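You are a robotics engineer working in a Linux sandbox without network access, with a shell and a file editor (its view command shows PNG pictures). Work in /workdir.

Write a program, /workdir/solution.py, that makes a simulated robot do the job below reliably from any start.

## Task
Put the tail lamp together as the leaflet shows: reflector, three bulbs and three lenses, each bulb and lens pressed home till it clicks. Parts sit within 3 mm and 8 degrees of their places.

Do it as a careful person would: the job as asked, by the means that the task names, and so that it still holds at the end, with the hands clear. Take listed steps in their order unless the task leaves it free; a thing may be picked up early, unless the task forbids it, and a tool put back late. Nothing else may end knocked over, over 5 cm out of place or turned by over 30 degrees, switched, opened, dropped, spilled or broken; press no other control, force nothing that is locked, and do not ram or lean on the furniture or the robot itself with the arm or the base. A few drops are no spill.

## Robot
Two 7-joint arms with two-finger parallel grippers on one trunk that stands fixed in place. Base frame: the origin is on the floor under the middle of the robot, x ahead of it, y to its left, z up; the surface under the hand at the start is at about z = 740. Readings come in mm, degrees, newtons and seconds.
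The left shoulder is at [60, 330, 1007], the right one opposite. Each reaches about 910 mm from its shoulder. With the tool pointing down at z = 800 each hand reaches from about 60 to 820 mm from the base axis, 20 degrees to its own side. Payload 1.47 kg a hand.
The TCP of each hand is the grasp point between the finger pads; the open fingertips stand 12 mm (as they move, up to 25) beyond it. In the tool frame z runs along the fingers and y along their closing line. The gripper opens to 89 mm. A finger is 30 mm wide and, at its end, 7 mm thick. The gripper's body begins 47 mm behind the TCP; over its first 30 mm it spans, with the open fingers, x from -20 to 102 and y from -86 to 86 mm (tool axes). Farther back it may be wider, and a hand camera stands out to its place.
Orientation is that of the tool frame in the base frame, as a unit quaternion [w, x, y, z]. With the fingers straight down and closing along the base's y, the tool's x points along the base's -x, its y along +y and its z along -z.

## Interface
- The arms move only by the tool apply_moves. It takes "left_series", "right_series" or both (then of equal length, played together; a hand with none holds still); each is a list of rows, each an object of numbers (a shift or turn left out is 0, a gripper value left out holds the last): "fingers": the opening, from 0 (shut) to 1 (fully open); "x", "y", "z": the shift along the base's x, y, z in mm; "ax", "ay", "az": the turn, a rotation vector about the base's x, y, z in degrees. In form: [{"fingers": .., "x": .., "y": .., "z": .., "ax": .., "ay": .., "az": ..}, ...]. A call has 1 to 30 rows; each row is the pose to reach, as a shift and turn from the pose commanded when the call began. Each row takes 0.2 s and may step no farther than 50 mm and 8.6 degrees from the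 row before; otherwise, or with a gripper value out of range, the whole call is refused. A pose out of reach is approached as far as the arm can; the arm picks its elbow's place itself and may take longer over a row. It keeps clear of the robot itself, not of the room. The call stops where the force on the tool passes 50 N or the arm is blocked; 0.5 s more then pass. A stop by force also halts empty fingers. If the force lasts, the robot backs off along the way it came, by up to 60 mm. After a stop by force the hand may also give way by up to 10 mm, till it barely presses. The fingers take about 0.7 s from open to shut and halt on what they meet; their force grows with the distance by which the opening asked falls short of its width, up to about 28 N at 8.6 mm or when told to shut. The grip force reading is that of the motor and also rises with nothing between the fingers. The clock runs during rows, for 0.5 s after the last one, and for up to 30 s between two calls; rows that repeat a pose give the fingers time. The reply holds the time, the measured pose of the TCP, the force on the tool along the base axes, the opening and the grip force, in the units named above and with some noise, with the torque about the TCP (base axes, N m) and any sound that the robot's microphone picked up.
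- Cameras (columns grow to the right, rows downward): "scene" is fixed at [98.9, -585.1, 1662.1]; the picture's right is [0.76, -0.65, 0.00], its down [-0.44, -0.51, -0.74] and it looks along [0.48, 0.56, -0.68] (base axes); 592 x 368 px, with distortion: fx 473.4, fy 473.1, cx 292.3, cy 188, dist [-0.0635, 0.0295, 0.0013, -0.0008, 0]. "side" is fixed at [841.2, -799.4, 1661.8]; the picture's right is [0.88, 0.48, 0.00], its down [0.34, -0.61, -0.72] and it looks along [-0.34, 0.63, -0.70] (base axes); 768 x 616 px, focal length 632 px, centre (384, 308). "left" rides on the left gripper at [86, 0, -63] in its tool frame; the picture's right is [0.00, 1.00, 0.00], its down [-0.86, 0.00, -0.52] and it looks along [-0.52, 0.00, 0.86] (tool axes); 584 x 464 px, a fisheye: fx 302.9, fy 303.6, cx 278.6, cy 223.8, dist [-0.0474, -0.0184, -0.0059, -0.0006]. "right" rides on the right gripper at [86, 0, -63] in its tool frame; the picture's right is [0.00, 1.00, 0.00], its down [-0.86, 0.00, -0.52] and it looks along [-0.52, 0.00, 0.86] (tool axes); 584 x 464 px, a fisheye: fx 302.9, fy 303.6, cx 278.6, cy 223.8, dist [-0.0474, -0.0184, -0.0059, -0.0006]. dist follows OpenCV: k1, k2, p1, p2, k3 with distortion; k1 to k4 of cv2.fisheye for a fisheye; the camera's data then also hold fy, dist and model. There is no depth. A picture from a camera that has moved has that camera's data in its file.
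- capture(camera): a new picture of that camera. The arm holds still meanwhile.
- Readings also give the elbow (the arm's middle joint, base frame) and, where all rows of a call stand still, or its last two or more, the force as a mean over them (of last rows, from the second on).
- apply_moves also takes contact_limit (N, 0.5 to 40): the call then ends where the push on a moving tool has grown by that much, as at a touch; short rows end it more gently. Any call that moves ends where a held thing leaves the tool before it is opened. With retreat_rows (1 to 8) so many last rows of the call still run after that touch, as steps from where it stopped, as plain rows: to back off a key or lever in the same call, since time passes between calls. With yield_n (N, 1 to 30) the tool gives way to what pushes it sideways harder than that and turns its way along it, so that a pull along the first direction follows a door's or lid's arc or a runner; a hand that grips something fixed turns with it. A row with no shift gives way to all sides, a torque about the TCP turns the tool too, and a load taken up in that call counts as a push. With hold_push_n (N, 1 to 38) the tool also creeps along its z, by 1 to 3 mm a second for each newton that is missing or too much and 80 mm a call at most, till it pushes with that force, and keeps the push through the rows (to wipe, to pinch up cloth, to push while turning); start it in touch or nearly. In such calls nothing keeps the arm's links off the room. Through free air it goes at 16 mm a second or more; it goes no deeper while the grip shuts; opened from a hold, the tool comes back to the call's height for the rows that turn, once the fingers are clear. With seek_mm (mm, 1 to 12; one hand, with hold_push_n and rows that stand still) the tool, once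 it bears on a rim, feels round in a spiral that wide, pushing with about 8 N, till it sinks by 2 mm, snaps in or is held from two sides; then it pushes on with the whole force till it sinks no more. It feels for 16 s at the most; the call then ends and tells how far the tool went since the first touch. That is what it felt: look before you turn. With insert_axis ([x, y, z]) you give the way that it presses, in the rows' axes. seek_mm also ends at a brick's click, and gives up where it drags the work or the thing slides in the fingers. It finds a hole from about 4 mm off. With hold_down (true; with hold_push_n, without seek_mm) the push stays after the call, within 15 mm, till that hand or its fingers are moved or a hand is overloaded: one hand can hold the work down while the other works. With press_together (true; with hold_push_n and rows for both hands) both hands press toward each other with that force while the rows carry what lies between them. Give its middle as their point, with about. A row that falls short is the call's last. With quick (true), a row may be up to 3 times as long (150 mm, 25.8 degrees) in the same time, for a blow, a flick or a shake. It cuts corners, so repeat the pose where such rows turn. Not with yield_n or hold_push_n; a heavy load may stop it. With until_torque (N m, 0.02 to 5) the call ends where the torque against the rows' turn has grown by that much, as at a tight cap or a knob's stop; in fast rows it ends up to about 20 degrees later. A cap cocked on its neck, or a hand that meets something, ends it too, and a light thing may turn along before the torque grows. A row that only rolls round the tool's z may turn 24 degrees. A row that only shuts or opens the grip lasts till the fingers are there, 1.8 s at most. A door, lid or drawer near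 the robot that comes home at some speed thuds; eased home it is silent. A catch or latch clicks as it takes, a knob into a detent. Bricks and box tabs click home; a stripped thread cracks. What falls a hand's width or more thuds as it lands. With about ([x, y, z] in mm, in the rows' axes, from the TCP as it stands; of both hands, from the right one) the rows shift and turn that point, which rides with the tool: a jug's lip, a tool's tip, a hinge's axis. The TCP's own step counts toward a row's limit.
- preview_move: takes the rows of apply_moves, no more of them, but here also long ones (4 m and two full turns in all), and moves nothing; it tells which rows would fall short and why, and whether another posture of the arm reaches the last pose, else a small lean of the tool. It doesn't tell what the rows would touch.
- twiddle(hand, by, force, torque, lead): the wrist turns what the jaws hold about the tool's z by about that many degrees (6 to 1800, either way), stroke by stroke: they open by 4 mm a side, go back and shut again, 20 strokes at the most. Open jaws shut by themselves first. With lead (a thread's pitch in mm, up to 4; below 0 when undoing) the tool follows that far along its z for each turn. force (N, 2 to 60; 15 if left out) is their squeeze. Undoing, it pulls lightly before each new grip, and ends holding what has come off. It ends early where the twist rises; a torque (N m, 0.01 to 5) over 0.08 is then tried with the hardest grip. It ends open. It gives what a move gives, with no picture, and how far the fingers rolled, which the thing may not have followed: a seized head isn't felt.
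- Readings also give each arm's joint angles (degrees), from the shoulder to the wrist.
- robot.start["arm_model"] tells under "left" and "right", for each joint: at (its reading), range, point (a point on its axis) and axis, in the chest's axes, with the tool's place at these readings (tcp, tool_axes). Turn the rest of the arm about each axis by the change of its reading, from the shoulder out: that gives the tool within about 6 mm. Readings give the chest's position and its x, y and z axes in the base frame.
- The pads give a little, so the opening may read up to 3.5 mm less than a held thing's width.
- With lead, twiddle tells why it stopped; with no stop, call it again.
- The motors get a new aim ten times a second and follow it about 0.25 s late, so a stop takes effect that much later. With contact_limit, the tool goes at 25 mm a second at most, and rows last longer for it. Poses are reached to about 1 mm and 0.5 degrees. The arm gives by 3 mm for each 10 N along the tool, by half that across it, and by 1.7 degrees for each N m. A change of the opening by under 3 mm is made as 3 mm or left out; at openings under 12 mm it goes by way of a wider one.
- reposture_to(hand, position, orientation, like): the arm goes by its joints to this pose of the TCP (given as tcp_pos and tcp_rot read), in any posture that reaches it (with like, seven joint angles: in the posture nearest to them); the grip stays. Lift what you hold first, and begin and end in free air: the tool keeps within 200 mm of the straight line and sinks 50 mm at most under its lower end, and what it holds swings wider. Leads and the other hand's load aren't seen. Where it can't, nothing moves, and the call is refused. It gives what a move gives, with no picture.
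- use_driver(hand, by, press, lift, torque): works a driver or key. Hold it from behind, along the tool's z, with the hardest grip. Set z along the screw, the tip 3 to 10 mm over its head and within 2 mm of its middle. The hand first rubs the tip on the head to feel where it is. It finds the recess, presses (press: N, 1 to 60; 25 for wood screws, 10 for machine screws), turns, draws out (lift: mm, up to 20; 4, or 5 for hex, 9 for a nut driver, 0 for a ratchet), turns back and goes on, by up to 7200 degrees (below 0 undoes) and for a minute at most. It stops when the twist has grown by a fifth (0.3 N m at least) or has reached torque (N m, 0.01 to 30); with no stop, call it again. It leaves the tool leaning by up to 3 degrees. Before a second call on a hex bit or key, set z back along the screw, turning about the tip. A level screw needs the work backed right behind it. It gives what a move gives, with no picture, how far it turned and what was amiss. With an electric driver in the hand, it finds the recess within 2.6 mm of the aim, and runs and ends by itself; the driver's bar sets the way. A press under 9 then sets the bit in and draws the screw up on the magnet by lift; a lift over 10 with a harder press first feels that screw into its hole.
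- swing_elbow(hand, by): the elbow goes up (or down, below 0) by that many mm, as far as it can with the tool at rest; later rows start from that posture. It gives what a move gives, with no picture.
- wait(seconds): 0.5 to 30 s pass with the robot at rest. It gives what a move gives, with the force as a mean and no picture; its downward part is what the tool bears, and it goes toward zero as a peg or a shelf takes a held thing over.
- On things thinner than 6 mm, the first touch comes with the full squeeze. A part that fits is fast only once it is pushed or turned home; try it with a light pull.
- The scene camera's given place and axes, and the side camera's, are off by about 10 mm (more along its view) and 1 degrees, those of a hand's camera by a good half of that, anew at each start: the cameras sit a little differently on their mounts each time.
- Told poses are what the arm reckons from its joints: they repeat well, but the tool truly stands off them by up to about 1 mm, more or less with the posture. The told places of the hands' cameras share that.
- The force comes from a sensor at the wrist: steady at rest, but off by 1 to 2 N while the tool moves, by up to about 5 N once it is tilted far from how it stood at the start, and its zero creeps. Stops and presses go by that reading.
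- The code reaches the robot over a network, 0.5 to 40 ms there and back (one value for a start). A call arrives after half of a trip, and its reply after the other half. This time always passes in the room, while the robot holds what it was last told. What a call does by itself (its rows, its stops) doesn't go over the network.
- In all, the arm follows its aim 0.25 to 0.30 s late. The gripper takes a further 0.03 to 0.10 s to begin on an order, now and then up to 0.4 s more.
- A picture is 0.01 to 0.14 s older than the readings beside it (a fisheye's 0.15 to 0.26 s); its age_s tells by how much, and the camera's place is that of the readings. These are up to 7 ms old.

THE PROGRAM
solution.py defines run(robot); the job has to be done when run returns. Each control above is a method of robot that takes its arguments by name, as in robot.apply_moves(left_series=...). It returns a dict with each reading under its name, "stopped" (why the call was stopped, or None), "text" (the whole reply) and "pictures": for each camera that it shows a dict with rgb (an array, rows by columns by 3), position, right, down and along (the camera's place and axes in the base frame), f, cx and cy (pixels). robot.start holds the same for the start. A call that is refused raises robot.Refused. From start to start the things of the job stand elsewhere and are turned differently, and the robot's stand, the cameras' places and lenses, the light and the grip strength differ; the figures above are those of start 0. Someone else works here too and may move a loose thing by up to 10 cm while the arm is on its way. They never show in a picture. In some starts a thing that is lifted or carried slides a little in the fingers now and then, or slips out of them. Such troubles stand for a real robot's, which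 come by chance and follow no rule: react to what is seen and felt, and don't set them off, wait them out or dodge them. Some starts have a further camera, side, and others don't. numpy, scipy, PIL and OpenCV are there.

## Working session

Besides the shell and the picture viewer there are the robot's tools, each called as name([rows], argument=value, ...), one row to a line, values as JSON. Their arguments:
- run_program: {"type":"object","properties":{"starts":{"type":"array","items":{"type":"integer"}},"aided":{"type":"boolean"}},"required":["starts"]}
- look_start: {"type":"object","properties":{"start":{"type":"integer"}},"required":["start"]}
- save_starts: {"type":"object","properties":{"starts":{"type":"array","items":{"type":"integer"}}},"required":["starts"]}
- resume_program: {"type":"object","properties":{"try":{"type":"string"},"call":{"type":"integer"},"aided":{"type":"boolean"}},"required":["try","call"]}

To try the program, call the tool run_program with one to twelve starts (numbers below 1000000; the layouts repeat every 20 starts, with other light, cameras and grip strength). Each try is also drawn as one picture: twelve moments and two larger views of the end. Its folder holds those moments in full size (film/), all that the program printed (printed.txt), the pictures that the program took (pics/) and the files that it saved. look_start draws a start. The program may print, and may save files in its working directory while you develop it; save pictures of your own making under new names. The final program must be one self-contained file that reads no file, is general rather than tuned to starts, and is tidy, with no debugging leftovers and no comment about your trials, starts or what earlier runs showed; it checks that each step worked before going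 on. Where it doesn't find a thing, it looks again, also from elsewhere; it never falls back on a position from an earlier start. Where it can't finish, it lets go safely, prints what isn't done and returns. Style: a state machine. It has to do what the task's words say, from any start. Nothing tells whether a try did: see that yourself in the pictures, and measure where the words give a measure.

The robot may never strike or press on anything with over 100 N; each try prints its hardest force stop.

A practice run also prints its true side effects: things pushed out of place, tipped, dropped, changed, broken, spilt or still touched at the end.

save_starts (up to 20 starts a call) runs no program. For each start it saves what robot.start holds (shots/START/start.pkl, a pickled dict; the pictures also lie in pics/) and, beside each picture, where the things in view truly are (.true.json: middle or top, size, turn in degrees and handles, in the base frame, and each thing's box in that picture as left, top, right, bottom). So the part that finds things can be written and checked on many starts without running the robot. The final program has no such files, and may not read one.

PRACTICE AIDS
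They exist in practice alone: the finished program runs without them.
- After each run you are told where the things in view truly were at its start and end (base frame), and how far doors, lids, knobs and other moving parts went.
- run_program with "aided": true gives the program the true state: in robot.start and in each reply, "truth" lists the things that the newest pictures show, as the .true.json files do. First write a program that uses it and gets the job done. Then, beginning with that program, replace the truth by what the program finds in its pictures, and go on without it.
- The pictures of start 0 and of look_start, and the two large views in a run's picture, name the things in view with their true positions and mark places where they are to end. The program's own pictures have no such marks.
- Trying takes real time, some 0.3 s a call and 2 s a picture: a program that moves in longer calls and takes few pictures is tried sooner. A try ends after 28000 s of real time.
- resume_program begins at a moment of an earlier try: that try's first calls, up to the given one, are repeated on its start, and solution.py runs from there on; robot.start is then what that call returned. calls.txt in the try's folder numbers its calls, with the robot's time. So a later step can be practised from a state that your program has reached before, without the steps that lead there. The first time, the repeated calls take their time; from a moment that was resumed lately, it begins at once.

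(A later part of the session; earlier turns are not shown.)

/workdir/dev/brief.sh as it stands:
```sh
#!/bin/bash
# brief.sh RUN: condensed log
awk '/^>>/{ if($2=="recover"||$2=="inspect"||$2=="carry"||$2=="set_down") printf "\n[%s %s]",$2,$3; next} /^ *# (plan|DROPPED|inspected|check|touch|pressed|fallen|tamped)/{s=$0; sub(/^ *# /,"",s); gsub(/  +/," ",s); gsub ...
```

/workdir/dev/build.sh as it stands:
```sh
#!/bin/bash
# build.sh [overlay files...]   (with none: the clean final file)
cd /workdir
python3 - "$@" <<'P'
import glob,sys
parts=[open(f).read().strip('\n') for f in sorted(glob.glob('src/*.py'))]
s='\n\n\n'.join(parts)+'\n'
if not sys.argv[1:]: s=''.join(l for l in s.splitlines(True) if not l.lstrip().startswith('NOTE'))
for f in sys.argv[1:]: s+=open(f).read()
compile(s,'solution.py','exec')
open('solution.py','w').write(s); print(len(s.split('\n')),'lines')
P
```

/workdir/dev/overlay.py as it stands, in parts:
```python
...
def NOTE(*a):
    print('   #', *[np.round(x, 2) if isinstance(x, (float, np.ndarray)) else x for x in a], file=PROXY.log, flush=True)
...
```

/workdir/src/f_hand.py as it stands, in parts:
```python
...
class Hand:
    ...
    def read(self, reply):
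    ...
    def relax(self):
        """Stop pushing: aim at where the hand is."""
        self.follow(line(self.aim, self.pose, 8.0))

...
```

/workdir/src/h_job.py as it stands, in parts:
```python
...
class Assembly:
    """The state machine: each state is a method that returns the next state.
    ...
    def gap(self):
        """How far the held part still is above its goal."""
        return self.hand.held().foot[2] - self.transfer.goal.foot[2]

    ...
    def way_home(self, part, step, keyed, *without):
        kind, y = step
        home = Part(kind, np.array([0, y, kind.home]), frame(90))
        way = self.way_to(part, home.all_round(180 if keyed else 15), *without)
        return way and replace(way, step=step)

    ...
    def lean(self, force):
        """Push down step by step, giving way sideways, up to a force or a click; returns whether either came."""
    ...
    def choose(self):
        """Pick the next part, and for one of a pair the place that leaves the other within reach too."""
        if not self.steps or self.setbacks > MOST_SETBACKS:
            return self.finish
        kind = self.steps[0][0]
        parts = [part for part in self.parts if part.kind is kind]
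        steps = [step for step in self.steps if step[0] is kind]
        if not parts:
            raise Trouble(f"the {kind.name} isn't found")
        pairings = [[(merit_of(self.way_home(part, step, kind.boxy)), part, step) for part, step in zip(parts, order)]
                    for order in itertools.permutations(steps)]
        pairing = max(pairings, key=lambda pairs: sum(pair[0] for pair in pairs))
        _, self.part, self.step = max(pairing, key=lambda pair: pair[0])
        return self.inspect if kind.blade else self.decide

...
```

run_program(starts=[1,4,5,6,7,8,10,13], aided=true)

```text
start 1: the program ran to its end; ended at 1190 s after 722 calls; force stops 0; side effects: none; picture: runs/036_start1/film.png
truly, at the start (base frame, mm): reflector bowl middle [587.0, 57.0, 748.0], turned -99.0 degrees; stop lamp bulb middle [675.0, -155.0, 758.0], turned 92.0 degrees; tail lamp lens middle [611.0, 248.0, 765.0], turned 153.0 degrees; indicator bulb middle [769.0, 42.0, 755.0], turned -30.0 degrees; indicator bulb middle [745.0, -148.0, 755.0], turned 140.0 degrees; indicator lens middle [686.0, -218.0, 765.0], turned -108.0 degrees; indicator lens middle [567.0, 141.0, 765.0], turned -65.0 degrees; bright drive sprocket middle [720.0, -515.0, 757.0], turned -90.0 degrees; distance tube middle [660.0, -855.0, 762.0], turned -90.0 degrees; sprocket board middle [720.0, -515.0, 747.0], turned -90.0 degrees
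truly, at the end (base frame, mm): reflector bowl middle [690.0, 50.0, 794.0], turned -123.0 degrees; stop lamp bulb middle [690.0, 50.0, 806.0], turned 92.0 degrees; tail lamp lens middle [611.0, 248.0, 765.0], turned 153.0 degrees; indicator bulb middle [690.0, -50.0, 803.0], turned 89.0 degrees; indicator bulb middle [690.0, 150.0, 803.0], turned -91.0 degrees; indicator lens middle [686.0, -218.0, 765.0], turned -108.0 degrees; indicator lens middle [567.0, 141.0, 765.0], turned -65.0 degrees; bright drive sprocket middle [720.0, -515.0, 757.0], turned -90.0 degrees; sprocket board middle [720.0, -515.0, 747.0], turned -90.0 degrees; bulb holder middle [585.0, -120.0, 748.0], turned -90.0 degrees; door middle [51.0, 572.0, 999.0], turned to 0.0 degrees (shut 0.0, open 100.0)
truly, parts that move: door turns from 0 (shut) to 100 (open) degrees: 0 at the start, 0 to 0 on the way, 0 at the end
The reflector lies on its seat.
carry: the stop bulb slipped out of the fingers
The stop bulb has clicked home.
carry: the indicator bulb slipped out of the fingers
carry: the indicator bulb slipped out of the fingers
The indicator bulb has clicked home.
reach: the indicator bulb is no longer where it was
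The indicator bulb has clicked home.
Not done: the tail lens isn't fitted.
Not done: the indicator lens isn't fitted.
Not done: the indicator lens isn't fitted.
calls 722 views 146 real 1624

start 4: the program ran to its end; ended at 1001 s after 621 calls; force stops 0; side effects: none; picture: runs/036_start4/film.png
truly, at the start (base frame, mm): reflector bowl middle [734.0, 260.0, 748.0], turned 88.0 degrees; stop lamp bulb middle [611.0, -21.0, 758.0], turned -151.0 degrees; tail lamp lens middle [585.0, 141.0, 765.0], turned -106.0 degrees; indicator bulb middle [541.0, 28.0, 755.0], turned 117.0 degrees; indicator bulb middle [533.0, -100.0, 755.0], turned 177.0 degrees; indicator lens middle [693.0, -208.0, 765.0], turned 126.0 degrees; indicator lens middle [662.0, -312.0, 765.0], turned 144.0 degrees; bulb holder middle [585.0, -170.0, 748.0], turned -90.0 degrees
truly, at the end (base frame, mm): reflector bowl middle [690.0, -1.0, 794.0], turned 90.0 degrees; stop lamp bulb middle [690.0, 0.0, 806.0], turned 88.0 degrees; tail lamp lens middle [585.0, 141.0, 765.0], turned -106.0 degrees; indicator bulb middle [690.0, 100.0, 803.0], turned -92.0 degrees; indicator bulb middle [690.0, -100.0, 803.0], turned 93.0 degrees; indicator lens middle [693.0, -208.0, 765.0], turned 126.0 degrees; indicator lens middle [662.0, -312.0, 765.0], turned 144.0 degrees; bulb holder middle [585.0, -170.0, 748.0], turned -90.0 degrees; bright drive sprocket middle [720.0, -565.0, 757.0], turned -90.0 degrees; sprocket board middle [720.0, -565.0, 747.0], turned -90.0 degrees; door middle [51.0, 522.0, 999.0], turned to 0.0 degrees (shut 0.0, open 100.0)
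truly, parts that move: door turns from 0 (shut) to 100 (open) degrees: 0 at the start, 0 to 0 on the way, 0 at the end
The reflector lies on its seat.
carry: the stop bulb slipped out of the fingers
The stop bulb has clicked home.
carry: the indicator bulb slipped out of the fingers
carry: the indicator bulb slipped out of the fingers
The indicator bulb has clicked home.
The indicator bulb has clicked home.
Not done: the tail lens isn't fitted.
Not done: the indicator lens isn't fitted.
Not done: the indicator lens isn't fitted.
calls 619 views 122 real 1326

start 5: the program ran to its end; ended at 1255 s after 808 calls; force stops 0; side effects: none; picture: runs/036_start5/film.png
truly, at the start (base frame, mm): reflector bowl middle [693.0, 270.0, 748.0], turned 151.0 degrees; stop lamp bulb middle [600.0, 8.0, 758.0], turned -51.0 degrees; tail lamp lens middle [606.0, 280.0, 765.0], turned 88.0 degrees; indicator bulb middle [797.0, -89.0, 755.0], turned -155.0 degrees; indicator bulb middle [740.0, -216.0, 755.0], turned 178.0 degrees; indicator lens middle [608.0, 64.0, 765.0], turned -86.0 degrees; indicator lens middle [679.0, -194.0, 765.0], turned -163.0 degrees; distance tube middle [660.0, -855.0, 762.0], turned -90.0 degrees; bright drive sprocket middle [720.0, -515.0, 757.0], turned -90.0 degrees; sprocket board middle [720.0, -515.0, 747.0], turned -90.0 degrees; bulb holder middle [585.0, -120.0, 748.0], turned -90.0 degrees
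truly, at the end (base frame, mm): reflector bowl middle [691.0, 50.0, 794.0], turned 153.0 degrees; stop lamp bulb middle [690.0, 50.0, 806.0], turned -90.0 degrees; tail lamp lens middle [606.0, 280.0, 765.0], turned 88.0 degrees; indicator bulb middle [690.0, 150.0, 803.0], turned -88.0 degrees; indicator bulb middle [690.0, -50.0, 803.0], turned -89.0 degrees; indicator lens middle [608.0, 64.0, 765.0], turned -86.0 degrees; indicator lens middle [679.0, -194.0, 765.0], turned -163.0 degrees; bright drive sprocket middle [720.0, -515.0, 757.0], turned -90.0 degrees; sprocket board middle [720.0, -515.0, 747.0], turned -90.0 degrees; bulb holder middle [585.0, -120.0, 748.0], turned -90.0 degrees; door middle [51.0, 572.0, 999.0], turned to 0.0 degrees (shut 0.0, open 100.0)
truly, parts that move: door turns from 0 (shut) to 100 (open) degrees: 0 at the start, 0 to 0 on the way, 0 at the end
The reflector lies on its seat.
carry: the stop bulb slipped out of the fingers
The stop bulb has clicked home.
carry: the indicator bulb slipped out of the fingers
carry: the indicator bulb slipped out of the fingers
The indicator bulb has clicked home.
The indicator bulb has clicked home.
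Not done: the tail lens isn't fitted.
Not done: the indicator lens isn't fitted.
Not done: the indicator lens isn't fitted.
calls 807 views 146 real 1676

start 6: the program ran to its end; ended at 1053 s after 664 calls; force stops 0; side effects: none; picture: runs/036_start6/film.png
truly, at the start (base frame, mm): reflector bowl middle [592.0, 116.0, 748.0], turned -53.0 degrees; stop lamp bulb middle [660.0, -197.0, 758.0], turned 62.0 degrees; tail lamp lens middle [707.0, 308.0, 765.0], turned 59.0 degrees; indicator bulb middle [548.0, -16.0, 755.0], turned -109.0 degrees; indicator bulb middle [659.0, -153.0, 755.0], turned 20.0 degrees; indicator lens middle [730.0, -168.0, 765.0], turned 10.0 degrees; indicator lens middle [767.0, -45.0, 765.0], turned -28.0 degrees; bulb holder middle [585.0, -120.0, 748.0], turned -90.0 degrees
truly, at the end (base frame, mm): reflector bowl middle [690.0, 49.0, 794.0], turned -53.0 degrees; stop lamp bulb middle [690.0, 50.0, 806.0], turned -89.0 degrees; tail lamp lens middle [707.0, 308.0, 765.0], turned 59.0 degrees; indicator bulb middle [690.0, -50.0, 803.0], turned -93.0 degrees; indicator bulb middle [690.0, 150.0, 803.0], turned -87.0 degrees; indicator lens middle [730.0, -168.0, 765.0], turned 10.0 degrees; indicator lens middle [767.0, -45.0, 765.0], turned -28.0 degrees; bright drive sprocket middle [720.0, -515.0, 757.0], turned -90.0 degrees; sprocket board middle [720.0, -515.0, 747.0], turned -90.0 degrees; bulb holder middle [585.0, -120.0, 748.0], turned -90.0 degrees; door middle [51.0, 572.0, 999.0], turned to 0.0 degrees (shut 0.0, open 100.0)
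truly, parts that move: door turns from 0 (shut) to 100 (open) degrees: 0 at the start, 0 to 0 on the way, 0 at the end
The reflector lies on its seat.
carry: the stop bulb slipped out of the fingers
The stop bulb has clicked home.
carry: the indicator bulb slipped out of the fingers
carry: the indicator bulb slipped out of the fingers
The indicator bulb has clicked home.
The indicator bulb has clicked home.
Not done: the tail lens isn't fitted.
Not done: the indicator lens isn't fitted.
Not done: the indicator lens isn't fitted.
calls 662 views 122 real 1359

start 7: the program ran to its end; ended at 970 s after 610 calls; force stops 0; side effects: none; picture: runs/036_start7/film.png
truly, at the start (base frame, mm): reflector bowl middle [710.0, 292.0, 748.0], turned 18.0 degrees; stop lamp bulb middle [600.0, -285.0, 758.0], turned 5.0 degrees; tail lamp lens middle [607.0, 276.0, 765.0], turned -134.0 degrees; indicator bulb middle [586.0, -54.0, 755.0], turned -150.0 degrees; indicator bulb middle [633.0, -70.0, 755.0], turned -138.0 degrees; indicator lens middle [841.0, -273.0, 765.0], turned 44.0 degrees; indicator lens middle [607.0, 13.0, 765.0], turned 61.0 degrees; bulb holder middle [585.0, -170.0, 748.0], turned -90.0 degrees
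truly, at the end (base frame, mm): reflector bowl middle [690.0, -1.0, 794.0], turned 18.0 degrees; stop lamp bulb middle [690.0, 0.0, 806.0], turned -90.0 degrees; tail lamp lens middle [607.0, 276.0, 765.0], turned -134.0 degrees; indicator bulb middle [690.0, 100.0, 803.0], turned -93.0 degrees; indicator bulb middle [690.0, -100.0, 803.0], turned -92.0 degrees; indicator lens middle [841.0, -273.0, 765.0], turned 44.0 degrees; indicator lens middle [607.0, 13.0, 765.0], turned 61.0 degrees; bulb holder middle [585.0, -170.0, 748.0], turned -90.0 degrees; bright drive sprocket middle [720.0, -565.0, 757.0], turned -90.0 degrees; sprocket board middle [720.0, -565.0, 747.0], turned -90.0 degrees; door middle [51.0, 522.0, 999.0], turned to 0.0 degrees (shut 0.0, open 100.0)
truly, parts that move: door turns from 0 (shut) to 100 (open) degrees: 0 at the start, 0 to 0 on the way, 0 at the end
The reflector lies on its seat.
carry: the stop bulb slipped out of the fingers
The stop bulb has clicked home.
carry: the indicator bulb slipped out of the fingers
carry: the indicator bulb slipped out of the fingers
The indicator bulb has clicked home.
The indicator bulb has clicked home.
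Not done: the tail lens isn't fitted.
Not done: the indicator lens isn't fitted.
Not done: the indicator lens isn't fitted.
calls 609 views 122 real 1295

start 8: the program ran to its end; ended at 1120 s after 692 calls; force stops 0; side effects: none; picture: runs/036_start8/film.png
truly, at the start (base frame, mm): reflector bowl middle [771.0, 274.0, 748.0], turned 161.0 degrees; stop lamp bulb middle [594.0, 65.0, 758.0], turned 132.0 degrees; tail lamp lens middle [664.0, 276.0, 765.0], turned 135.0 degrees; indicator bulb middle [764.0, -91.0, 755.0], turned -124.0 degrees; indicator bulb middle [750.0, -239.0, 755.0], turned 3.0 degrees; indicator lens middle [602.0, -263.0, 765.0], turned -15.0 degrees; indicator lens middle [721.0, -176.0, 765.0], turned 8.0 degrees; bulb holder middle [585.0, -120.0, 748.0], turned -90.0 degrees
truly, at the end (base frame, mm): reflector bowl middle [691.0, 50.0, 794.0], turned 162.0 degrees; stop lamp bulb middle [690.0, 50.0, 806.0], turned 90.0 degrees; tail lamp lens middle [664.0, 276.0, 765.0], turned 135.0 degrees; indicator bulb middle [690.0, -50.0, 803.0], turned -88.0 degrees; indicator bulb middle [690.0, 150.0, 803.0], turned -91.0 degrees; indicator lens middle [602.0, -263.0, 765.0], turned -15.0 degrees; indicator lens middle [721.0, -176.0, 765.0], turned 8.0 degrees; bright drive sprocket middle [720.0, -515.0, 757.0], turned -90.0 degrees; sprocket board middle [720.0, -515.0, 747.0], turned -90.0 degrees; bulb holder middle [585.0, -120.0, 748.0], turned -90.0 degrees; door middle [51.0, 572.0, 999.0], turned to 0.0 degrees (shut 0.0, open 100.0)
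truly, parts that move: door turns from 0 (shut) to 100 (open) degrees: 0 at the start, 0 to 0 on the way, 0 at the end
The reflector lies on its seat.
carry: the stop bulb slipped out of the fingers
The stop bulb has clicked home.
carry: the indicator bulb slipped out of the fingers
carry: the indicator bulb slipped out of the fingers
The indicator bulb has clicked home.
inspect: the indicator bulb is no longer where it was
The indicator bulb has clicked home.
Not done: the tail lens isn't fitted.
Not done: the indicator lens isn't fitted.
Not done: the indicator lens isn't fitted.
calls 692 views 140 real 1486

start 10: the program ran to its end; ended at 1346 s after 844 calls; force stops 0; side effects: none; picture: runs/036_start10/film.png
truly, at the start (base frame, mm): reflector bowl middle [635.0, 297.0, 748.0], turned -14.0 degrees; stop lamp bulb middle [524.0, -218.0, 758.0], turned -163.0 degrees; tail lamp lens middle [579.0, 123.0, 765.0], turned -161.0 degrees; indicator bulb middle [701.0, 233.0, 755.0], turned 112.0 degrees; indicator bulb middle [746.0, -188.0, 755.0], turned 39.0 degrees; indicator lens middle [778.0, -20.0, 765.0], turned 106.0 degrees; indicator lens middle [686.0, -166.0, 765.0], turned 17.0 degrees; distance tube middle [660.0, -855.0, 762.0], turned -90.0 degrees; bright drive sprocket middle [720.0, -515.0, 757.0], turned -90.0 degrees; sprocket board middle [720.0, -515.0, 747.0], turned -90.0 degrees
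truly, at the end (base frame, mm): reflector bowl middle [690.0, 50.0, 794.0], turned -14.0 degrees; stop lamp bulb middle [690.0, 50.0, 806.0], turned -88.0 degrees; tail lamp lens middle [579.0, 123.0, 765.0], turned -161.0 degrees; indicator bulb middle [690.0, -50.0, 803.0], turned 91.0 degrees; indicator bulb middle [690.0, 150.0, 803.0], turned 90.0 degrees; indicator lens middle [778.0, -20.0, 765.0], turned 106.0 degrees; indicator lens middle [686.0, -166.0, 765.0], turned 17.0 degrees; bright drive sprocket middle [720.0, -515.0, 757.0], turned -90.0 degrees; sprocket board middle [720.0, -515.0, 747.0], turned -90.0 degrees; bulb holder middle [585.0, -120.0, 748.0], turned -90.0 degrees; door middle [51.0, 572.0, 999.0], turned to 0.0 degrees (shut 0.0, open 100.0)
truly, parts that move: door turns from 0 (shut) to 100 (open) degrees: 0 at the start, 0 to 0 on the way, 0 at the end
The reflector lies on its seat.
carry: the stop bulb slipped out of the fingers
The stop bulb has clicked home.
carry: the indicator bulb slipped out of the fingers
carry: the indicator bulb slipped out of the fingers
carry: it found no way there; nothing moved
The indicator bulb has clicked home.
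The indicator bulb has clicked home.
Not done: the tail lens isn't fitted.
Not done: the indicator lens isn't fitted.
Not done: the indicator lens isn't fitted.
calls 840 views 162 real 1781

start 13: the program ran to its end; ended at 940 s after 614 calls; force stops 0; side effects: none; picture: runs/036_start13/film.png
truly, at the start (base frame, mm): reflector bowl middle [410.0, 648.0, 748.0], turned 112.0 degrees; stop lamp bulb middle [562.0, 527.0, 758.0], turned -38.0 degrees; tail lamp lens middle [374.0, 450.0, 765.0], turned 121.0 degrees; indicator bulb middle [450.0, 358.0, 755.0], turned -89.0 degrees; indicator bulb middle [656.0, 167.0, 755.0], turned -135.0 degrees; indicator lens middle [655.0, 459.0, 765.0], turned -42.0 degrees; indicator lens middle [751.0, 293.0, 765.0], turned 27.0 degrees; bulb holder middle [569.0, 258.0, 748.0], turned -45.0 degrees
truly, at the end (base frame, mm): reflector bowl middle [523.0, 453.0, 794.0], turned 112.0 degrees; stop lamp bulb middle [523.0, 453.0, 806.0], turned 134.0 degrees; tail lamp lens middle [374.0, 450.0, 765.0], turned 121.0 degrees; indicator bulb middle [594.0, 382.0, 803.0], turned 138.0 degrees; indicator bulb middle [452.0, 523.0, 803.0], turned -42.0 degrees; indicator lens middle [655.0, 459.0, 765.0], turned -42.0 degrees; indicator lens middle [751.0, 293.0, 765.0], turned 27.0 degrees; bulb holder middle [569.0, 258.0, 748.0], turned -45.0 degrees; lamp leaflet middle [734.0, 596.0, 873.0], turned -47.0 degrees
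The reflector lies on its seat.
carry: the stop bulb slipped out of the fingers
The stop bulb has clicked home.
carry: the indicator bulb slipped out of the fingers
carry: the indicator bulb slipped out of the fingers
The indicator bulb has clicked home.
The indicator bulb has clicked home.
Not done: the tail lens isn't fitted.
Not done: the indicator lens isn't fitted.
Not done: the indicator lens isn't fitted.
calls 614 views 124 real 1264
```

```bash
cd /workdir && cat > dev/lying.py <<'P'
import sys,re,glob
# condensed account of every transfer that began with a lying bulb
for d in sorted(glob.glob('/workdir/runs/%s*'%sys.argv[1])):
    L=open(d+'/log.txt').read().split('\n'); lying=False; o=''
    for i,l in enumerate(L):
        t=re.sub(r'\[ +','[',re.sub(r' +',' ',l)).strip()
        if t.startswith('>> inspect'): lying=False
        if t.startswith('# fallen'): lying=True
        if not lying: continue
        if t.startswith('# plan'):
            a,b=[np_.split() for np_ in re.findall(r'\[([^\]]*)\]',t)]; w=t.split()
            o+='\n  %s%s %s %.0f/%.0f>%.0f/%.0f m%.0f %s'%(L[i-2].split()[0] if 0 else '',w[2][0],[x for x in w if x in('left','right')][0][0],float(a[3]),float(a[4]),float(b[3]),float(b[4]),float(w[-2]),'HOME' if w[-1]=='True' else 'lay')
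        elif t.startswith('>> grip'): o+=' w'+re.search(r' w ([0-9.]+)',L[i+1]).group(1)+'@'+t.split()[2]
        elif t.startswith('# touch'): o+=' t%s'%re.search(r'[\])] (-?[0-9.]+)',t).group(1)
        elif t.startswith('# twist'): o+='~'
        elif t.startswith('# slide') and re.search('[1-9]',t): o+=' '+t[2:]
        elif t.startswith('# pressed'): o+=' P'+t.split(' bulb ')[-1].split('] ')[0]+'] '+t.split('] ')[1].split()[0]
        elif t.startswith(('>> recover','>> tamp')): o+=' '+t[3:].upper()
    print(d[14:],o)
P
python3 dev/lying.py 036
```

```text
036_start1 
  s r 353/0>248/-0 m-29 lay w19.6@192 t-0.23
  s l 68/35>244/-59 m26 lay w19.6@238 t2.34
  i r 180/-10>270/-10 m13 lay w14.8@484 t-0.11
  i r 89/35>166/-55 m17 HOME w14.8@531 t6.68 P1 [0.1 -0.2 14.5] -1.79
  i l 321/20>291/20 m7 lay RECOVER 589
  i l 141/-20>261/-20 m7 lay w30.8@653 t2.68
  i l 173/40>203/-52 m18 HOME w14.8@699 t2.24 P1 [-0.8 0.8 14.6] 1.07
036_start10 
  s r 294/0>159/-0 m-29 lay w36.8@190 t-1.05
  s l 252/-50>247/44 m26 lay w19.5@237 t-0.22
  i l 231/0>247/-0 m13 lay w14.7@479 t-0.37
  i r 65/35>158/-57 m15 HOME w14.1@525 RECOVER 529 t-0.11
  i l 244/0>274/0 m19 lay w14.7@574 t0.08
  i l 275/0>215/0 m8 lay w14.7@619 t-0.16
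  i r 337/10>112/10 m21 lay w14.7@665 t-0.43
  i r 288/-55>67/37 m24 HOME w14.7@712 t1.02 P1 [-0.9 -0.2 15.5] -0.26
  i l 216/0>277/0 m18 lay w14.7@769 t-0.15
  i r 277/-50>338/41 m18 HOME w14.5@815 t0.91 P1 [-1.2 -1.1 15.6] -0.25
036_start13 
  s l 54/0>99/0 m13 lay w19.7@166 t0.2
  s l 98/-45>215/44 m10 HOME w18.4@211 t1.39 P1 [0.1 0.8 17.2] 0.12
  i l 82/-10>98/-10 m23 lay w15.1@400 t0.51
  i l 279/10>174/10 m18 lay w14.9@445 t-0.24
  i l 356/-45>206/47 m21 HOME w14.3@490 t8.27 P1 [-1.2 -0.1 14.3] -0.2
  i l 333/0>318/0 m23 lay w15.7@543 t-0.31
  i l 304/-45>125/44 m25 HOME w14.9@589 t6.06 P1 [-1.2 0. 19.5] -0.4
036_start4 
  s l 133/0>223/0 m17 lay w20.0@193 t-0.39
  s l 222/-60>20/33 m14 HOME w19.1@240 t7.96~ P1 [0.6 0.7 16. ] 0.56
  i l 47/0>62/-0 m22 lay w14.8@443 t-0.33
  i l 245/-60>22/32 m23 HOME w14.8@489 t5.65 P1 [-1.8 0.8 16.1] -0.37
  i l 168/0>123/0 m27 lay w14.8@548 t-0.16
  i r 123/-50>295/42 m24 HOME w14.5@595 t0.71 P1 [-0.1 0. 13.2] -0.6
036_start5 
  s l 46/30>244/-64 m10 lay w19.5@189 t1.84
  i r 224/-10>58/-10 m19 lay w14.7@436 t-1.26
  i r 221/0>101/0 m21 lay w14.7@483 t-1.79
  i l 86/0>161/0 m18 lay w14.7@529 t0.02
  i r 274/0>274/0 m26 lay w14.7@575 t-0.47
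  i r 273/-50>346/38 m17 HOME w14.4@622 t4.89 P1 [-0.9 -0.5 13.9] -0.08
  i l 159/0>219/-0 m17 lay w14.7@677 t-0.26
  i l 219/-65>335/22 m9 HOME w14.7@723 t8.93~~~~~~~~~~~~ t8.86 t8.87 t8.73~~~~~~~~~~~~~~~~~~~~~~~~~~~~ P1 [-1.8 0.1 15.2] -0.17
036_start6 
  s r 311/0>250/0 m13 lay w19.7@195 t-0.23
  s l 248/0>83/0 m16 lay w19.7@243 t-0.58
  s l 264/-65>-11/26 m16 HOME w19.2@289 t10.05~~~~~~~~~~~~ t10.01~~~~~~~~~~~ P1 [0.8 0.3 13.4] 1.22
  i r 166/-45>308/43 m18 HOME w14.9@521 t6.97~ P1 [-1.1 -0.6 14.4] -0.06
  i r 162/0>72/-0 m25 lay w14.9@580 t-0.58
  i l 255/-50>71/42 m26 HOME w14.9@627 t6.51~~~~~~~~~~ P1 [-1.2 0.5 14.5] -1.1
036_start7 
  s r 288/10>78/10 m16 lay w19.5@191 t0.01
  s l 78/0>63/-0 m16 lay w19.5@237 t-0.31
  s l 242/-65>-11/26 m16 HOME w19.5@283 t1.82 P1 [-0.8 1.2 16.2] 0.56
  i r 114/-65>46/23 m14 HOME w14.8@483 t0.64 P1 [-0.9 -0.3 14.6] -0.63
  i l 235/0>160/-0 m9 lay w30.8@537 t0.12
  i l 249/-60>316/28 m21 HOME w14.8@585 t2.52 P1 [-1.8 0.5 15.3] 0.03
036_start8 
  s l 202/-10>53/-10 m5 lay w20.0@193 t0.2
  s l 234/-60>293/32 m13 HOME w18.8@239 t1.93 P1 [-1.4 0.3 16. ] 0.57
  i r 316/0>241/0 m14 lay w14.8@435 t-0.48
  i r 241/0>151/-0 m18 lay w14.8@482 t-0.16
  i r 149/-60>44/28 m19 HOME w14.8@529 t1.13 P1 [-0.5 -0.1 13.4] -0.33
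  i r 182/10>92/10 m24 lay w14.8@582 t-0.52
  i l 91/30>93/-58 m26 HOME w14.4@663 t6.35~~~ P1 [4.7 -1.4 12.8] -2.4
```

```bash
cd /workdir && for s in 1 10 5; do dev/brief.sh 036_start$s 400 | grep -E "fallen" | sed 's/ | fallen[^|]* 0\.[0-4][0-9]* |/ |/' | cut -c1-260 | head -$([ $s = 5 ] && echo 6 || echo 2); echo; done; grep -n "^>> decide" runs/036_start{1,10,5}/log.txt | head -40 | awk -F'[ :]' '{printf "%s:%s ",$1,$NF}' | sed 's/runs\/036_start//g; s/\/log.txt//g'
```

```text
[inspect 161] | fallen [653.89 -124.99 749.34] 173 92.14 roll 111 0.89 1.19 | inspected [653.89 -124.99 749.34] 172.73 None | plan stop bulb right [656.09 -125.27 765.14 352.73 0.] [579.55 36.83 765.62 247.62 -0.] 32.0 -28.77 False
[inspect 206] | fallen [579.55 39.33 749.94] 68 93.92 roll 116 0.96 1.26 | inspected [579.55 39.33 749.94] 68.13 None | plan stop bulb left [575.29 28.71 769.61 68.13 35.] [571.05 21.26 768.69 243.94 -58.92] 32.0 26.08 False

[inspect 159] | fallen [582.82 -234.02 749.25] -156 92.95 roll 113 0.91 0.87 | inspected [582.82 -234.02 749.25] -155.65 None | plan stop bulb right [589.38 -243.12 764.91 294.35 0.] [568.69 30.97 765.84 159.39 -0.] 52.0 -28.79 False
[inspect 204] | fallen [580.43 30.96 749.89] 72 93.59 roll 113 0.94 1.59 | inspected [580.43 30.96 749.89] 72.2 None | plan stop bulb left [576.29 18.07 768.13 252.2 -50.] [587.56 248.47 770.83 247.16 43.59] 32.0 26.08 False

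[inspect 157] | fallen [595.49 -1.53 750.05] 46 94.02 roll 146 0.85 0.58 | inspected [595.49 -1.53 750.05] 46.34 None | plan stop bulb left [588.36 -9. 769.73 46.34 30.] [571.18 -8.98 767.61 244.04 -64.02] 32.0 10.24 False
[inspect 405] | fallen [759.97 -134.69 747.72] -136 88.3 roll 132 0.77 1.96 | inspected [759.97 -134.69 747.72] -136.41 None | plan indicator bulb right [758.2 -136.38 768.87 223.59 -10.] [581.31 11.65 768.81 58.4 -10.] 26.8 18.94 False
[inspect 450] | fallen [579.81 10.87 747.57] 57 87.58 roll 130 0.74 0.5 | fallen [575.8 4.7 747.75] -124 93.05 roll 83 0.73 0.55 | inspected [575.8 4.7 747.75] -123.93 None | plan indicator bulb right [576.84 6.24 766.16 221.07 0.] [580.84 7.9 766.58 100.88 0.
[inspect 497] | fallen [580.16 8.62 747.42] -79 88.02 roll 135 0.72 1.87 | inspected [580.16 8.62 747.42] -79.46 None | plan indicator bulb left [579.82 10.44 766.33 85.54 0.] [578.15 159.47 766.48 160.57 0.] 32.76 17.98 False
[inspect 543] | fallen [735.62 -266.09 748.07] 109 91.3 roll 102 0.71 1.49 | inspected [735.62 -266.09 748.07] 109.36 None | plan indicator bulb right [736.24 -267.85 766.75 274.36 0.] [580.64 7.81 766.58 274.17 0.] 32.76 25.59 False
[inspect 589] | fallen [579.13 9.76 748.05] 93 88.1 roll 104 0.71 1.52 | inspected [579.13 9.76 748.05] 93.37 None | plan indicator bulb right [580.11 -6.84 769.6 273.37 -50.] [669.48 -45.63 820.13 345.78 38.1] 26.8 17.2 True

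1:60 1:108 1:180 1:226 1:274 1:329 1:401 1:472 1:518 1:577 1:640 1:687 10:60 10:107 10:178 10:224 10:272 10:325 10:395 10:467 10:512 10:562 10:607 10:653 10:699 10:757 10:802 5:60 5:106 5:177 5:227 5:281 5:352 5:424 5:470 5:517 5:563 5:609 5:665 5:710 
```

```bash
cd /workdir && python3 - <<'P'
def sub(f,a,b):
    s=open(f).read(); assert s.count(a)==1,(f,a,s.count(a)); open(f,'w').write(s.replace(a,b))
sub('src/h_job.py',"self.way_home(part, step, kind.boxy)), part, step) for part, step in zip(parts, order)]\n                    for order in itertools.permutations(steps)]",
 "self.way_home(part, step, kind.boxy or part.lying)), part, step)\n                     for part, step in zip(parts, order)] for order in itertools.permutations(steps)]")
P
cat > dev/nopress.py <<'P'


# ======== practice: leave out the push in the grip, so that the fallback has to do it ========
_press = Assembly.press
def press(self):
    if not self.transfer.part.kind.push: return _press(self)
    self.lean(3); NOTE('pressed lightly', self.hand.clicks, self.gap()); self.hand.relax()
    return self.release
Assembly.press = press
P
echo "dict(seed=6, kinds=['stop bulb'], steps=['reflector','stop bulb','indicator bulb','tail lens','indicator lens'], height=(6,15), tilt=12, room=15)" > dev/drop.txt && dev/build.sh dev/overlay.py dev/drop.py dev/nopress.py
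```

```text
1847 lines
```

run_program(starts=[11,12,14,23], aided=true)

```text
start 11: the program ran to its end; ended at 777 s after 520 calls; force stops 0; side effects: none; picture: runs/037_start11/film.png
truly, at the start (base frame, mm): reflector bowl middle [601.0, 270.0, 748.0], turned 99.0 degrees; stop lamp bulb middle [566.0, 102.0, 758.0], turned 139.0 degrees; tail lamp lens middle [706.0, 259.0, 765.0], turned -109.0 degrees; indicator bulb middle [591.0, -241.0, 755.0], turned -94.0 degrees; indicator bulb middle [590.0, 58.0, 755.0], turned -159.0 degrees; indicator lens middle [689.0, -160.0, 765.0], turned -18.0 degrees; indicator lens middle [778.0, 80.0, 765.0], turned 79.0 degrees; bulb holder middle [585.0, -120.0, 748.0], turned -90.0 degrees
truly, at the end (base frame, mm): reflector bowl middle [690.0, 49.0, 794.0], turned 114.0 degrees; stop lamp bulb middle [690.0, 50.0, 806.0], turned 89.0 degrees; tail lamp lens middle [690.0, 50.0, 805.0], turned -90.0 degrees; indicator bulb middle [690.0, -50.0, 803.0], turned -92.0 degrees; indicator bulb middle [690.0, 150.0, 803.0], turned -91.0 degrees; indicator lens middle [690.0, -50.0, 805.0], turned -18.0 degrees; indicator lens middle [690.0, 150.0, 805.0], turned 79.0 degrees; bright drive sprocket middle [720.0, -515.0, 757.0], turned -90.0 degrees; sprocket board middle [720.0, -515.0, 747.0], turned -90.0 degrees; bulb holder middle [585.0, -120.0, 748.0], turned -90.0 degrees; door middle [51.0, 572.0, 999.0], turned to 0.0 degrees (shut 0.0, open 100.0)
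truly, parts that move: door turns from 0 (shut) to 100 (open) degrees: 0 at the start, 0 to 0 on the way, 0 at the end
The reflector lies on its seat.
carry: the stop bulb slipped out of the fingers
The stop bulb has clicked home.
The indicator bulb has clicked home.
The indicator bulb has clicked home.
The tail lens has clicked home.
The indicator lens has clicked home.
The indicator lens has clicked home.
calls 519 views 89 real 835

start 12: the program ran to its end; ended at 846 s after 571 calls; force stops 0; side effects: none; picture: runs/037_start12/film.png
truly, at the start (base frame, mm): reflector bowl middle [724.0, 262.0, 748.0], turned -11.0 degrees; stop lamp bulb middle [692.0, -170.0, 758.0], turned 32.0 degrees; tail lamp lens middle [580.0, 276.0, 765.0], turned -130.0 degrees; indicator bulb middle [594.0, -247.0, 755.0], turned -79.0 degrees; indicator bulb middle [618.0, 144.0, 755.0], turned 107.0 degrees; indicator lens middle [576.0, 56.0, 765.0], turned -101.0 degrees; indicator lens middle [763.0, -131.0, 765.0], turned 55.0 degrees; bright drive sprocket middle [720.0, -515.0, 757.0], turned -90.0 degrees; sprocket board middle [720.0, -515.0, 747.0], turned -90.0 degrees; distance tube middle [660.0, -855.0, 762.0], turned -90.0 degrees
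truly, at the end (base frame, mm): reflector bowl middle [690.0, 49.0, 794.0], turned -11.0 degrees; stop lamp bulb middle [690.0, 50.0, 806.0], turned 91.0 degrees; tail lamp lens middle [690.0, 50.0, 805.0], turned -90.0 degrees; indicator bulb middle [690.0, -50.0, 803.0], turned -89.0 degrees; indicator bulb middle [690.0, 150.0, 803.0], turned 89.0 degrees; indicator lens middle [690.0, 150.0, 805.0], turned -101.0 degrees; indicator lens middle [690.0, -50.0, 805.0], turned 55.0 degrees; bright drive sprocket middle [720.0, -515.0, 757.0], turned -90.0 degrees; sprocket board middle [720.0, -515.0, 747.0], turned -90.0 degrees; bulb holder middle [585.0, -120.0, 748.0], turned -90.0 degrees; door middle [51.0, 572.0, 999.0], turned to 0.0 degrees (shut 0.0, open 100.0)
truly, parts that move: door turns from 0 (shut) to 100 (open) degrees: 0 at the start, 0 to 0 on the way, 0 at the end
The reflector lies on its seat.
carry: the stop bulb slipped out of the fingers
The stop bulb has clicked home.
The indicator bulb has clicked home.
The indicator bulb has clicked home.
The tail lens has clicked home.
The indicator lens has clicked home.
The indicator lens has clicked home.
calls 571 views 97 real 888

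start 14: the program ran to its end; ended at 651 s after 450 calls; force stops 0; side effects: none; picture: runs/037_start14/film.png
truly, at the start (base frame, mm): reflector bowl middle [608.0, 41.0, 748.0], turned -115.0 degrees; stop lamp bulb middle [603.0, 272.0, 758.0], turned 70.0 degrees; tail lamp lens middle [585.0, 140.0, 765.0], turned 139.0 degrees; indicator bulb middle [700.0, -232.0, 755.0], turned -89.0 degrees; indicator bulb middle [665.0, -158.0, 755.0], turned 93.0 degrees; indicator lens middle [759.0, -154.0, 765.0], turned -112.0 degrees; indicator lens middle [780.0, 48.0, 765.0], turned 157.0 degrees; distance tube middle [660.0, -855.0, 762.0], turned -90.0 degrees; bright drive sprocket middle [720.0, -515.0, 757.0], turned -90.0 degrees; sprocket board middle [720.0, -515.0, 747.0], turned -90.0 degrees
truly, at the end (base frame, mm): reflector bowl middle [691.0, 50.0, 794.0], turned -11.0 degrees; stop lamp bulb middle [690.0, 50.0, 806.0], turned 90.0 degrees; tail lamp lens middle [690.0, 50.0, 805.0], turned 90.0 degrees; indicator bulb middle [690.0, -50.0, 803.0], turned -88.0 degrees; indicator bulb middle [690.0, 150.0, 803.0], turned 88.0 degrees; indicator lens middle [690.0, -50.0, 805.0], turned -112.0 degrees; indicator lens middle [690.0, 150.0, 805.0], turned 157.0 degrees; bright drive sprocket middle [720.0, -515.0, 757.0], turned -90.0 degrees; sprocket board middle [720.0, -515.0, 747.0], turned -90.0 degrees; bulb holder middle [585.0, -120.0, 748.0], turned -90.0 degrees; door middle [51.0, 572.0, 999.0], turned to 0.0 degrees (shut 0.0, open 100.0)
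truly, parts that move: door turns from 0 (shut) to 100 (open) degrees: 0 at the start, 0 to 0 on the way, 0 at the end
The reflector lies on its seat.
inspect: the stop bulb is no longer where it was
The stop bulb has clicked home.
The indicator bulb has clicked home.
The indicator bulb has clicked home.
The tail lens has clicked home.
The indicator lens has clicked home.
The indicator lens has clicked home.
calls 450 views 77 real 712

start 23: the program ran to its end; ended at 750 s after 546 calls; force stops 0; side effects: none; picture: runs/037_start23/film.png
truly, at the start (base frame, mm): reflector bowl middle [339.0, 554.0, 748.0], turned -17.0 degrees; stop lamp bulb middle [435.0, 427.0, 758.0], turned 50.0 degrees; tail lamp lens middle [248.0, 710.0, 765.0], turned -28.0 degrees; indicator bulb middle [662.0, 453.0, 755.0], turned 82.0 degrees; indicator bulb middle [406.0, 394.0, 755.0], turned 152.0 degrees; indicator lens middle [815.0, 434.0, 765.0], turned 133.0 degrees; indicator lens middle [671.0, 305.0, 765.0], turned -84.0 degrees; bulb holder middle [569.0, 258.0, 748.0], turned -45.0 degrees; lamp leaflet middle [654.0, 707.0, 873.0], turned -37.0 degrees
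truly, at the end (base frame, mm): reflector bowl middle [523.0, 453.0, 794.0], turned -18.0 degrees; stop lamp bulb middle [523.0, 453.0, 806.0], turned -45.0 degrees; tail lamp lens middle [523.0, 453.0, 805.0], turned -45.0 degrees; indicator bulb middle [594.0, 382.0, 803.0], turned 137.0 degrees; indicator bulb middle [452.0, 523.0, 803.0], turned 137.0 degrees; indicator lens middle [452.0, 523.0, 805.0], turned 103.0 degrees; indicator lens middle [594.0, 382.0, 805.0], turned -84.0 degrees; lamp leaflet middle [654.0, 707.0, 873.0], turned -37.0 degrees; bulb holder middle [569.0, 258.0, 748.0], turned -45.0 degrees
The reflector lies on its seat.
carry: the stop bulb slipped out of the fingers
The stop bulb has clicked home.
The indicator bulb has clicked home.
The indicator bulb has clicked home.
reach: the tail lens is no longer where it was
The tail lens has clicked home.
The indicator lens has clicked home.
The indicator lens has clicked home.
calls 546 views 94 real 825
```

```bash
cd /workdir && for s in 11 12 14 23; do echo "== $s"; grep -E "# (pressed lightly|tamped)" runs/037_start$s/log.txt | sed 's/  */ /g' | paste - - | cut -c1-120; done; python3 dev/lying.py 037 | cut -c1-110
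```

```text
== 11
 # pressed lightly 0 1.73	 # tamped 1 -0.01 [ 0.7 -0.9 16.2]
 # pressed lightly 0 0.9	 # tamped 1 0.52 [-0.9 0.1 13.6]
 # pressed lightly 0 0.81	 # tamped 1 -0.1 [-1.1 -0.6 14.4]
 # pressed lightly 0 1.1	 # tamped 1 0.47 [-0.4 -0.2 22.3]
 # pressed lightly 0 1.3	 # tamped 1 1.1 [-2. -0.1 18.5]
 # pressed lightly 0 1.2	 # tamped 1 1.6 [-2.2 0.6 21.4]
== 12
 # pressed lightly 0 1.4	 # tamped 1 -0.03 [-1.9 -0.6 16.9]
 # pressed lightly 0 1.0	 # tamped 1 0.89 [-1.4 0.6 13.7]
 # pressed lightly 0 1.0	 # tamped 1 -0.07 [-1.4 -0.8 14.8]
 # pressed lightly 0 0.89	 # tamped 1 1.03 [-0.3 -1. 22.1]
 # pressed lightly 0 1.2	 # tamped 1 2.22 [-1.9 0.6 18.5]
 # pressed lightly 0 1.5	 # tamped 1 1.58 [-0.2 -0.4 20. ]
== 14
 # pressed lightly 0 2.15	 # tamped 1 -0.31 [-0.9 0.5 15. ]
 # pressed lightly 0 0.7	 # tamped 1 -0.97 [-1.3 -0.8 13.9]
 # pressed lightly 0 1.0	 # tamped 1 -0.29 [-1. 0.3 15.1]
 # pressed lightly 0 1.5	 # tamped 1 0.07 [-2.1 0.6 23.2]
 # pressed lightly 0 1.2	 # tamped 1 0.54 [-0.6 -0.8 19.1]
 # pressed lightly 0 1.1	 # tamped 1 1.03 [-2.2 0.6 20.5]
== 23
 # pressed lightly 0 5.98	 # tamped 1 -0.66 [-1.1 0. 15.1]
 # pressed lightly 0 0.8	 # tamped 1 -0.25 [-1.6 -0.6 13.4]
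 # pressed lightly 0 0.8	 # tamped 1 -0.27 [-1.9 0.3 15.8]
 # pressed lightly 0 1.1	 # tamped 1 0.15 [-2.2 -0.6 23.7]
 # pressed lightly 0 1.1	 # tamped 1 0.86 [-1.8 0. 18.3]
 # pressed lightly 0 1.2	 # tamped 1 0.66 [-2.4 -2.4 18.8]Traceback (most recent call last):
  File "/workdir/dev/lying.py", line 17, in <module>
    elif t.startswith('# pressed'): o+=' P'+t.split(' bulb ')[-1].split('] ')[0]+'] '+t.split('] ')[1].split()[0]
                                                                                      ~~~~~~~~~~~~~^^^
IndexError: list index out of range
```

```bash
cd /workdir && sed -i "s/elif t.startswith('# pressed'):/elif t.startswith('# pressed') and 'lightly' not in t:/" dev/lying.py && python3 dev/lying.py 037 | cut -c1-110; n=0; for d in runs/*; do if ! grep -q "practice:" $d/solution.py 2>/dev/null; then r=${d#runs/}; if [ ${r:0:3} -ge 013 ]; then n=$((n+1)); grep -H "slipped out" $d/printed.txt 2>/dev/null; fi; fi; done; echo $n tries; grep -h "# slide" runs/0{19,27,32}_*/log.txt 2>/dev/null | grep -v "\[ *-\?0\. *-\?0\. *-\?0\. *\]" | head
```

```text
037_start11 
  s l 38/0>128/-0 m15 lay w19.5@191 t0.08
  s r 130/-65>337/28 m11 HOME w18.8@238 t1.83 TAMP 254
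037_start12 
  s r 310/10>190/10 m10 lay w19.6@190 t-0.21
  s r 189/0>114/0 m10 lay w19.6@235 t-0.11
  s r 112/-55>71/39 m12 HOME w19.2@281 t7.35~~~~~~~~~ TAMP 307
037_start14 
  s l 312/-60>288/34 m13 HOME w18.8@165 t9.07~~ TAMP 184
037_start23 
  s l 230/10>290/10 m12 lay w19.6@170 t-0.31
  s l 289/-60>242/33 m12 HOME w19.2@216 t9.23~~~~~~~~~~~~ t10.6 t10.47 t8.83 TAMP 259
runs/032_start119/printed.txt:carry: the indicator lens slipped out of the fingers
84 tries
   # slide [3.81 0.17 2.19]
   # slide [0.03 0.04 8.57]
```

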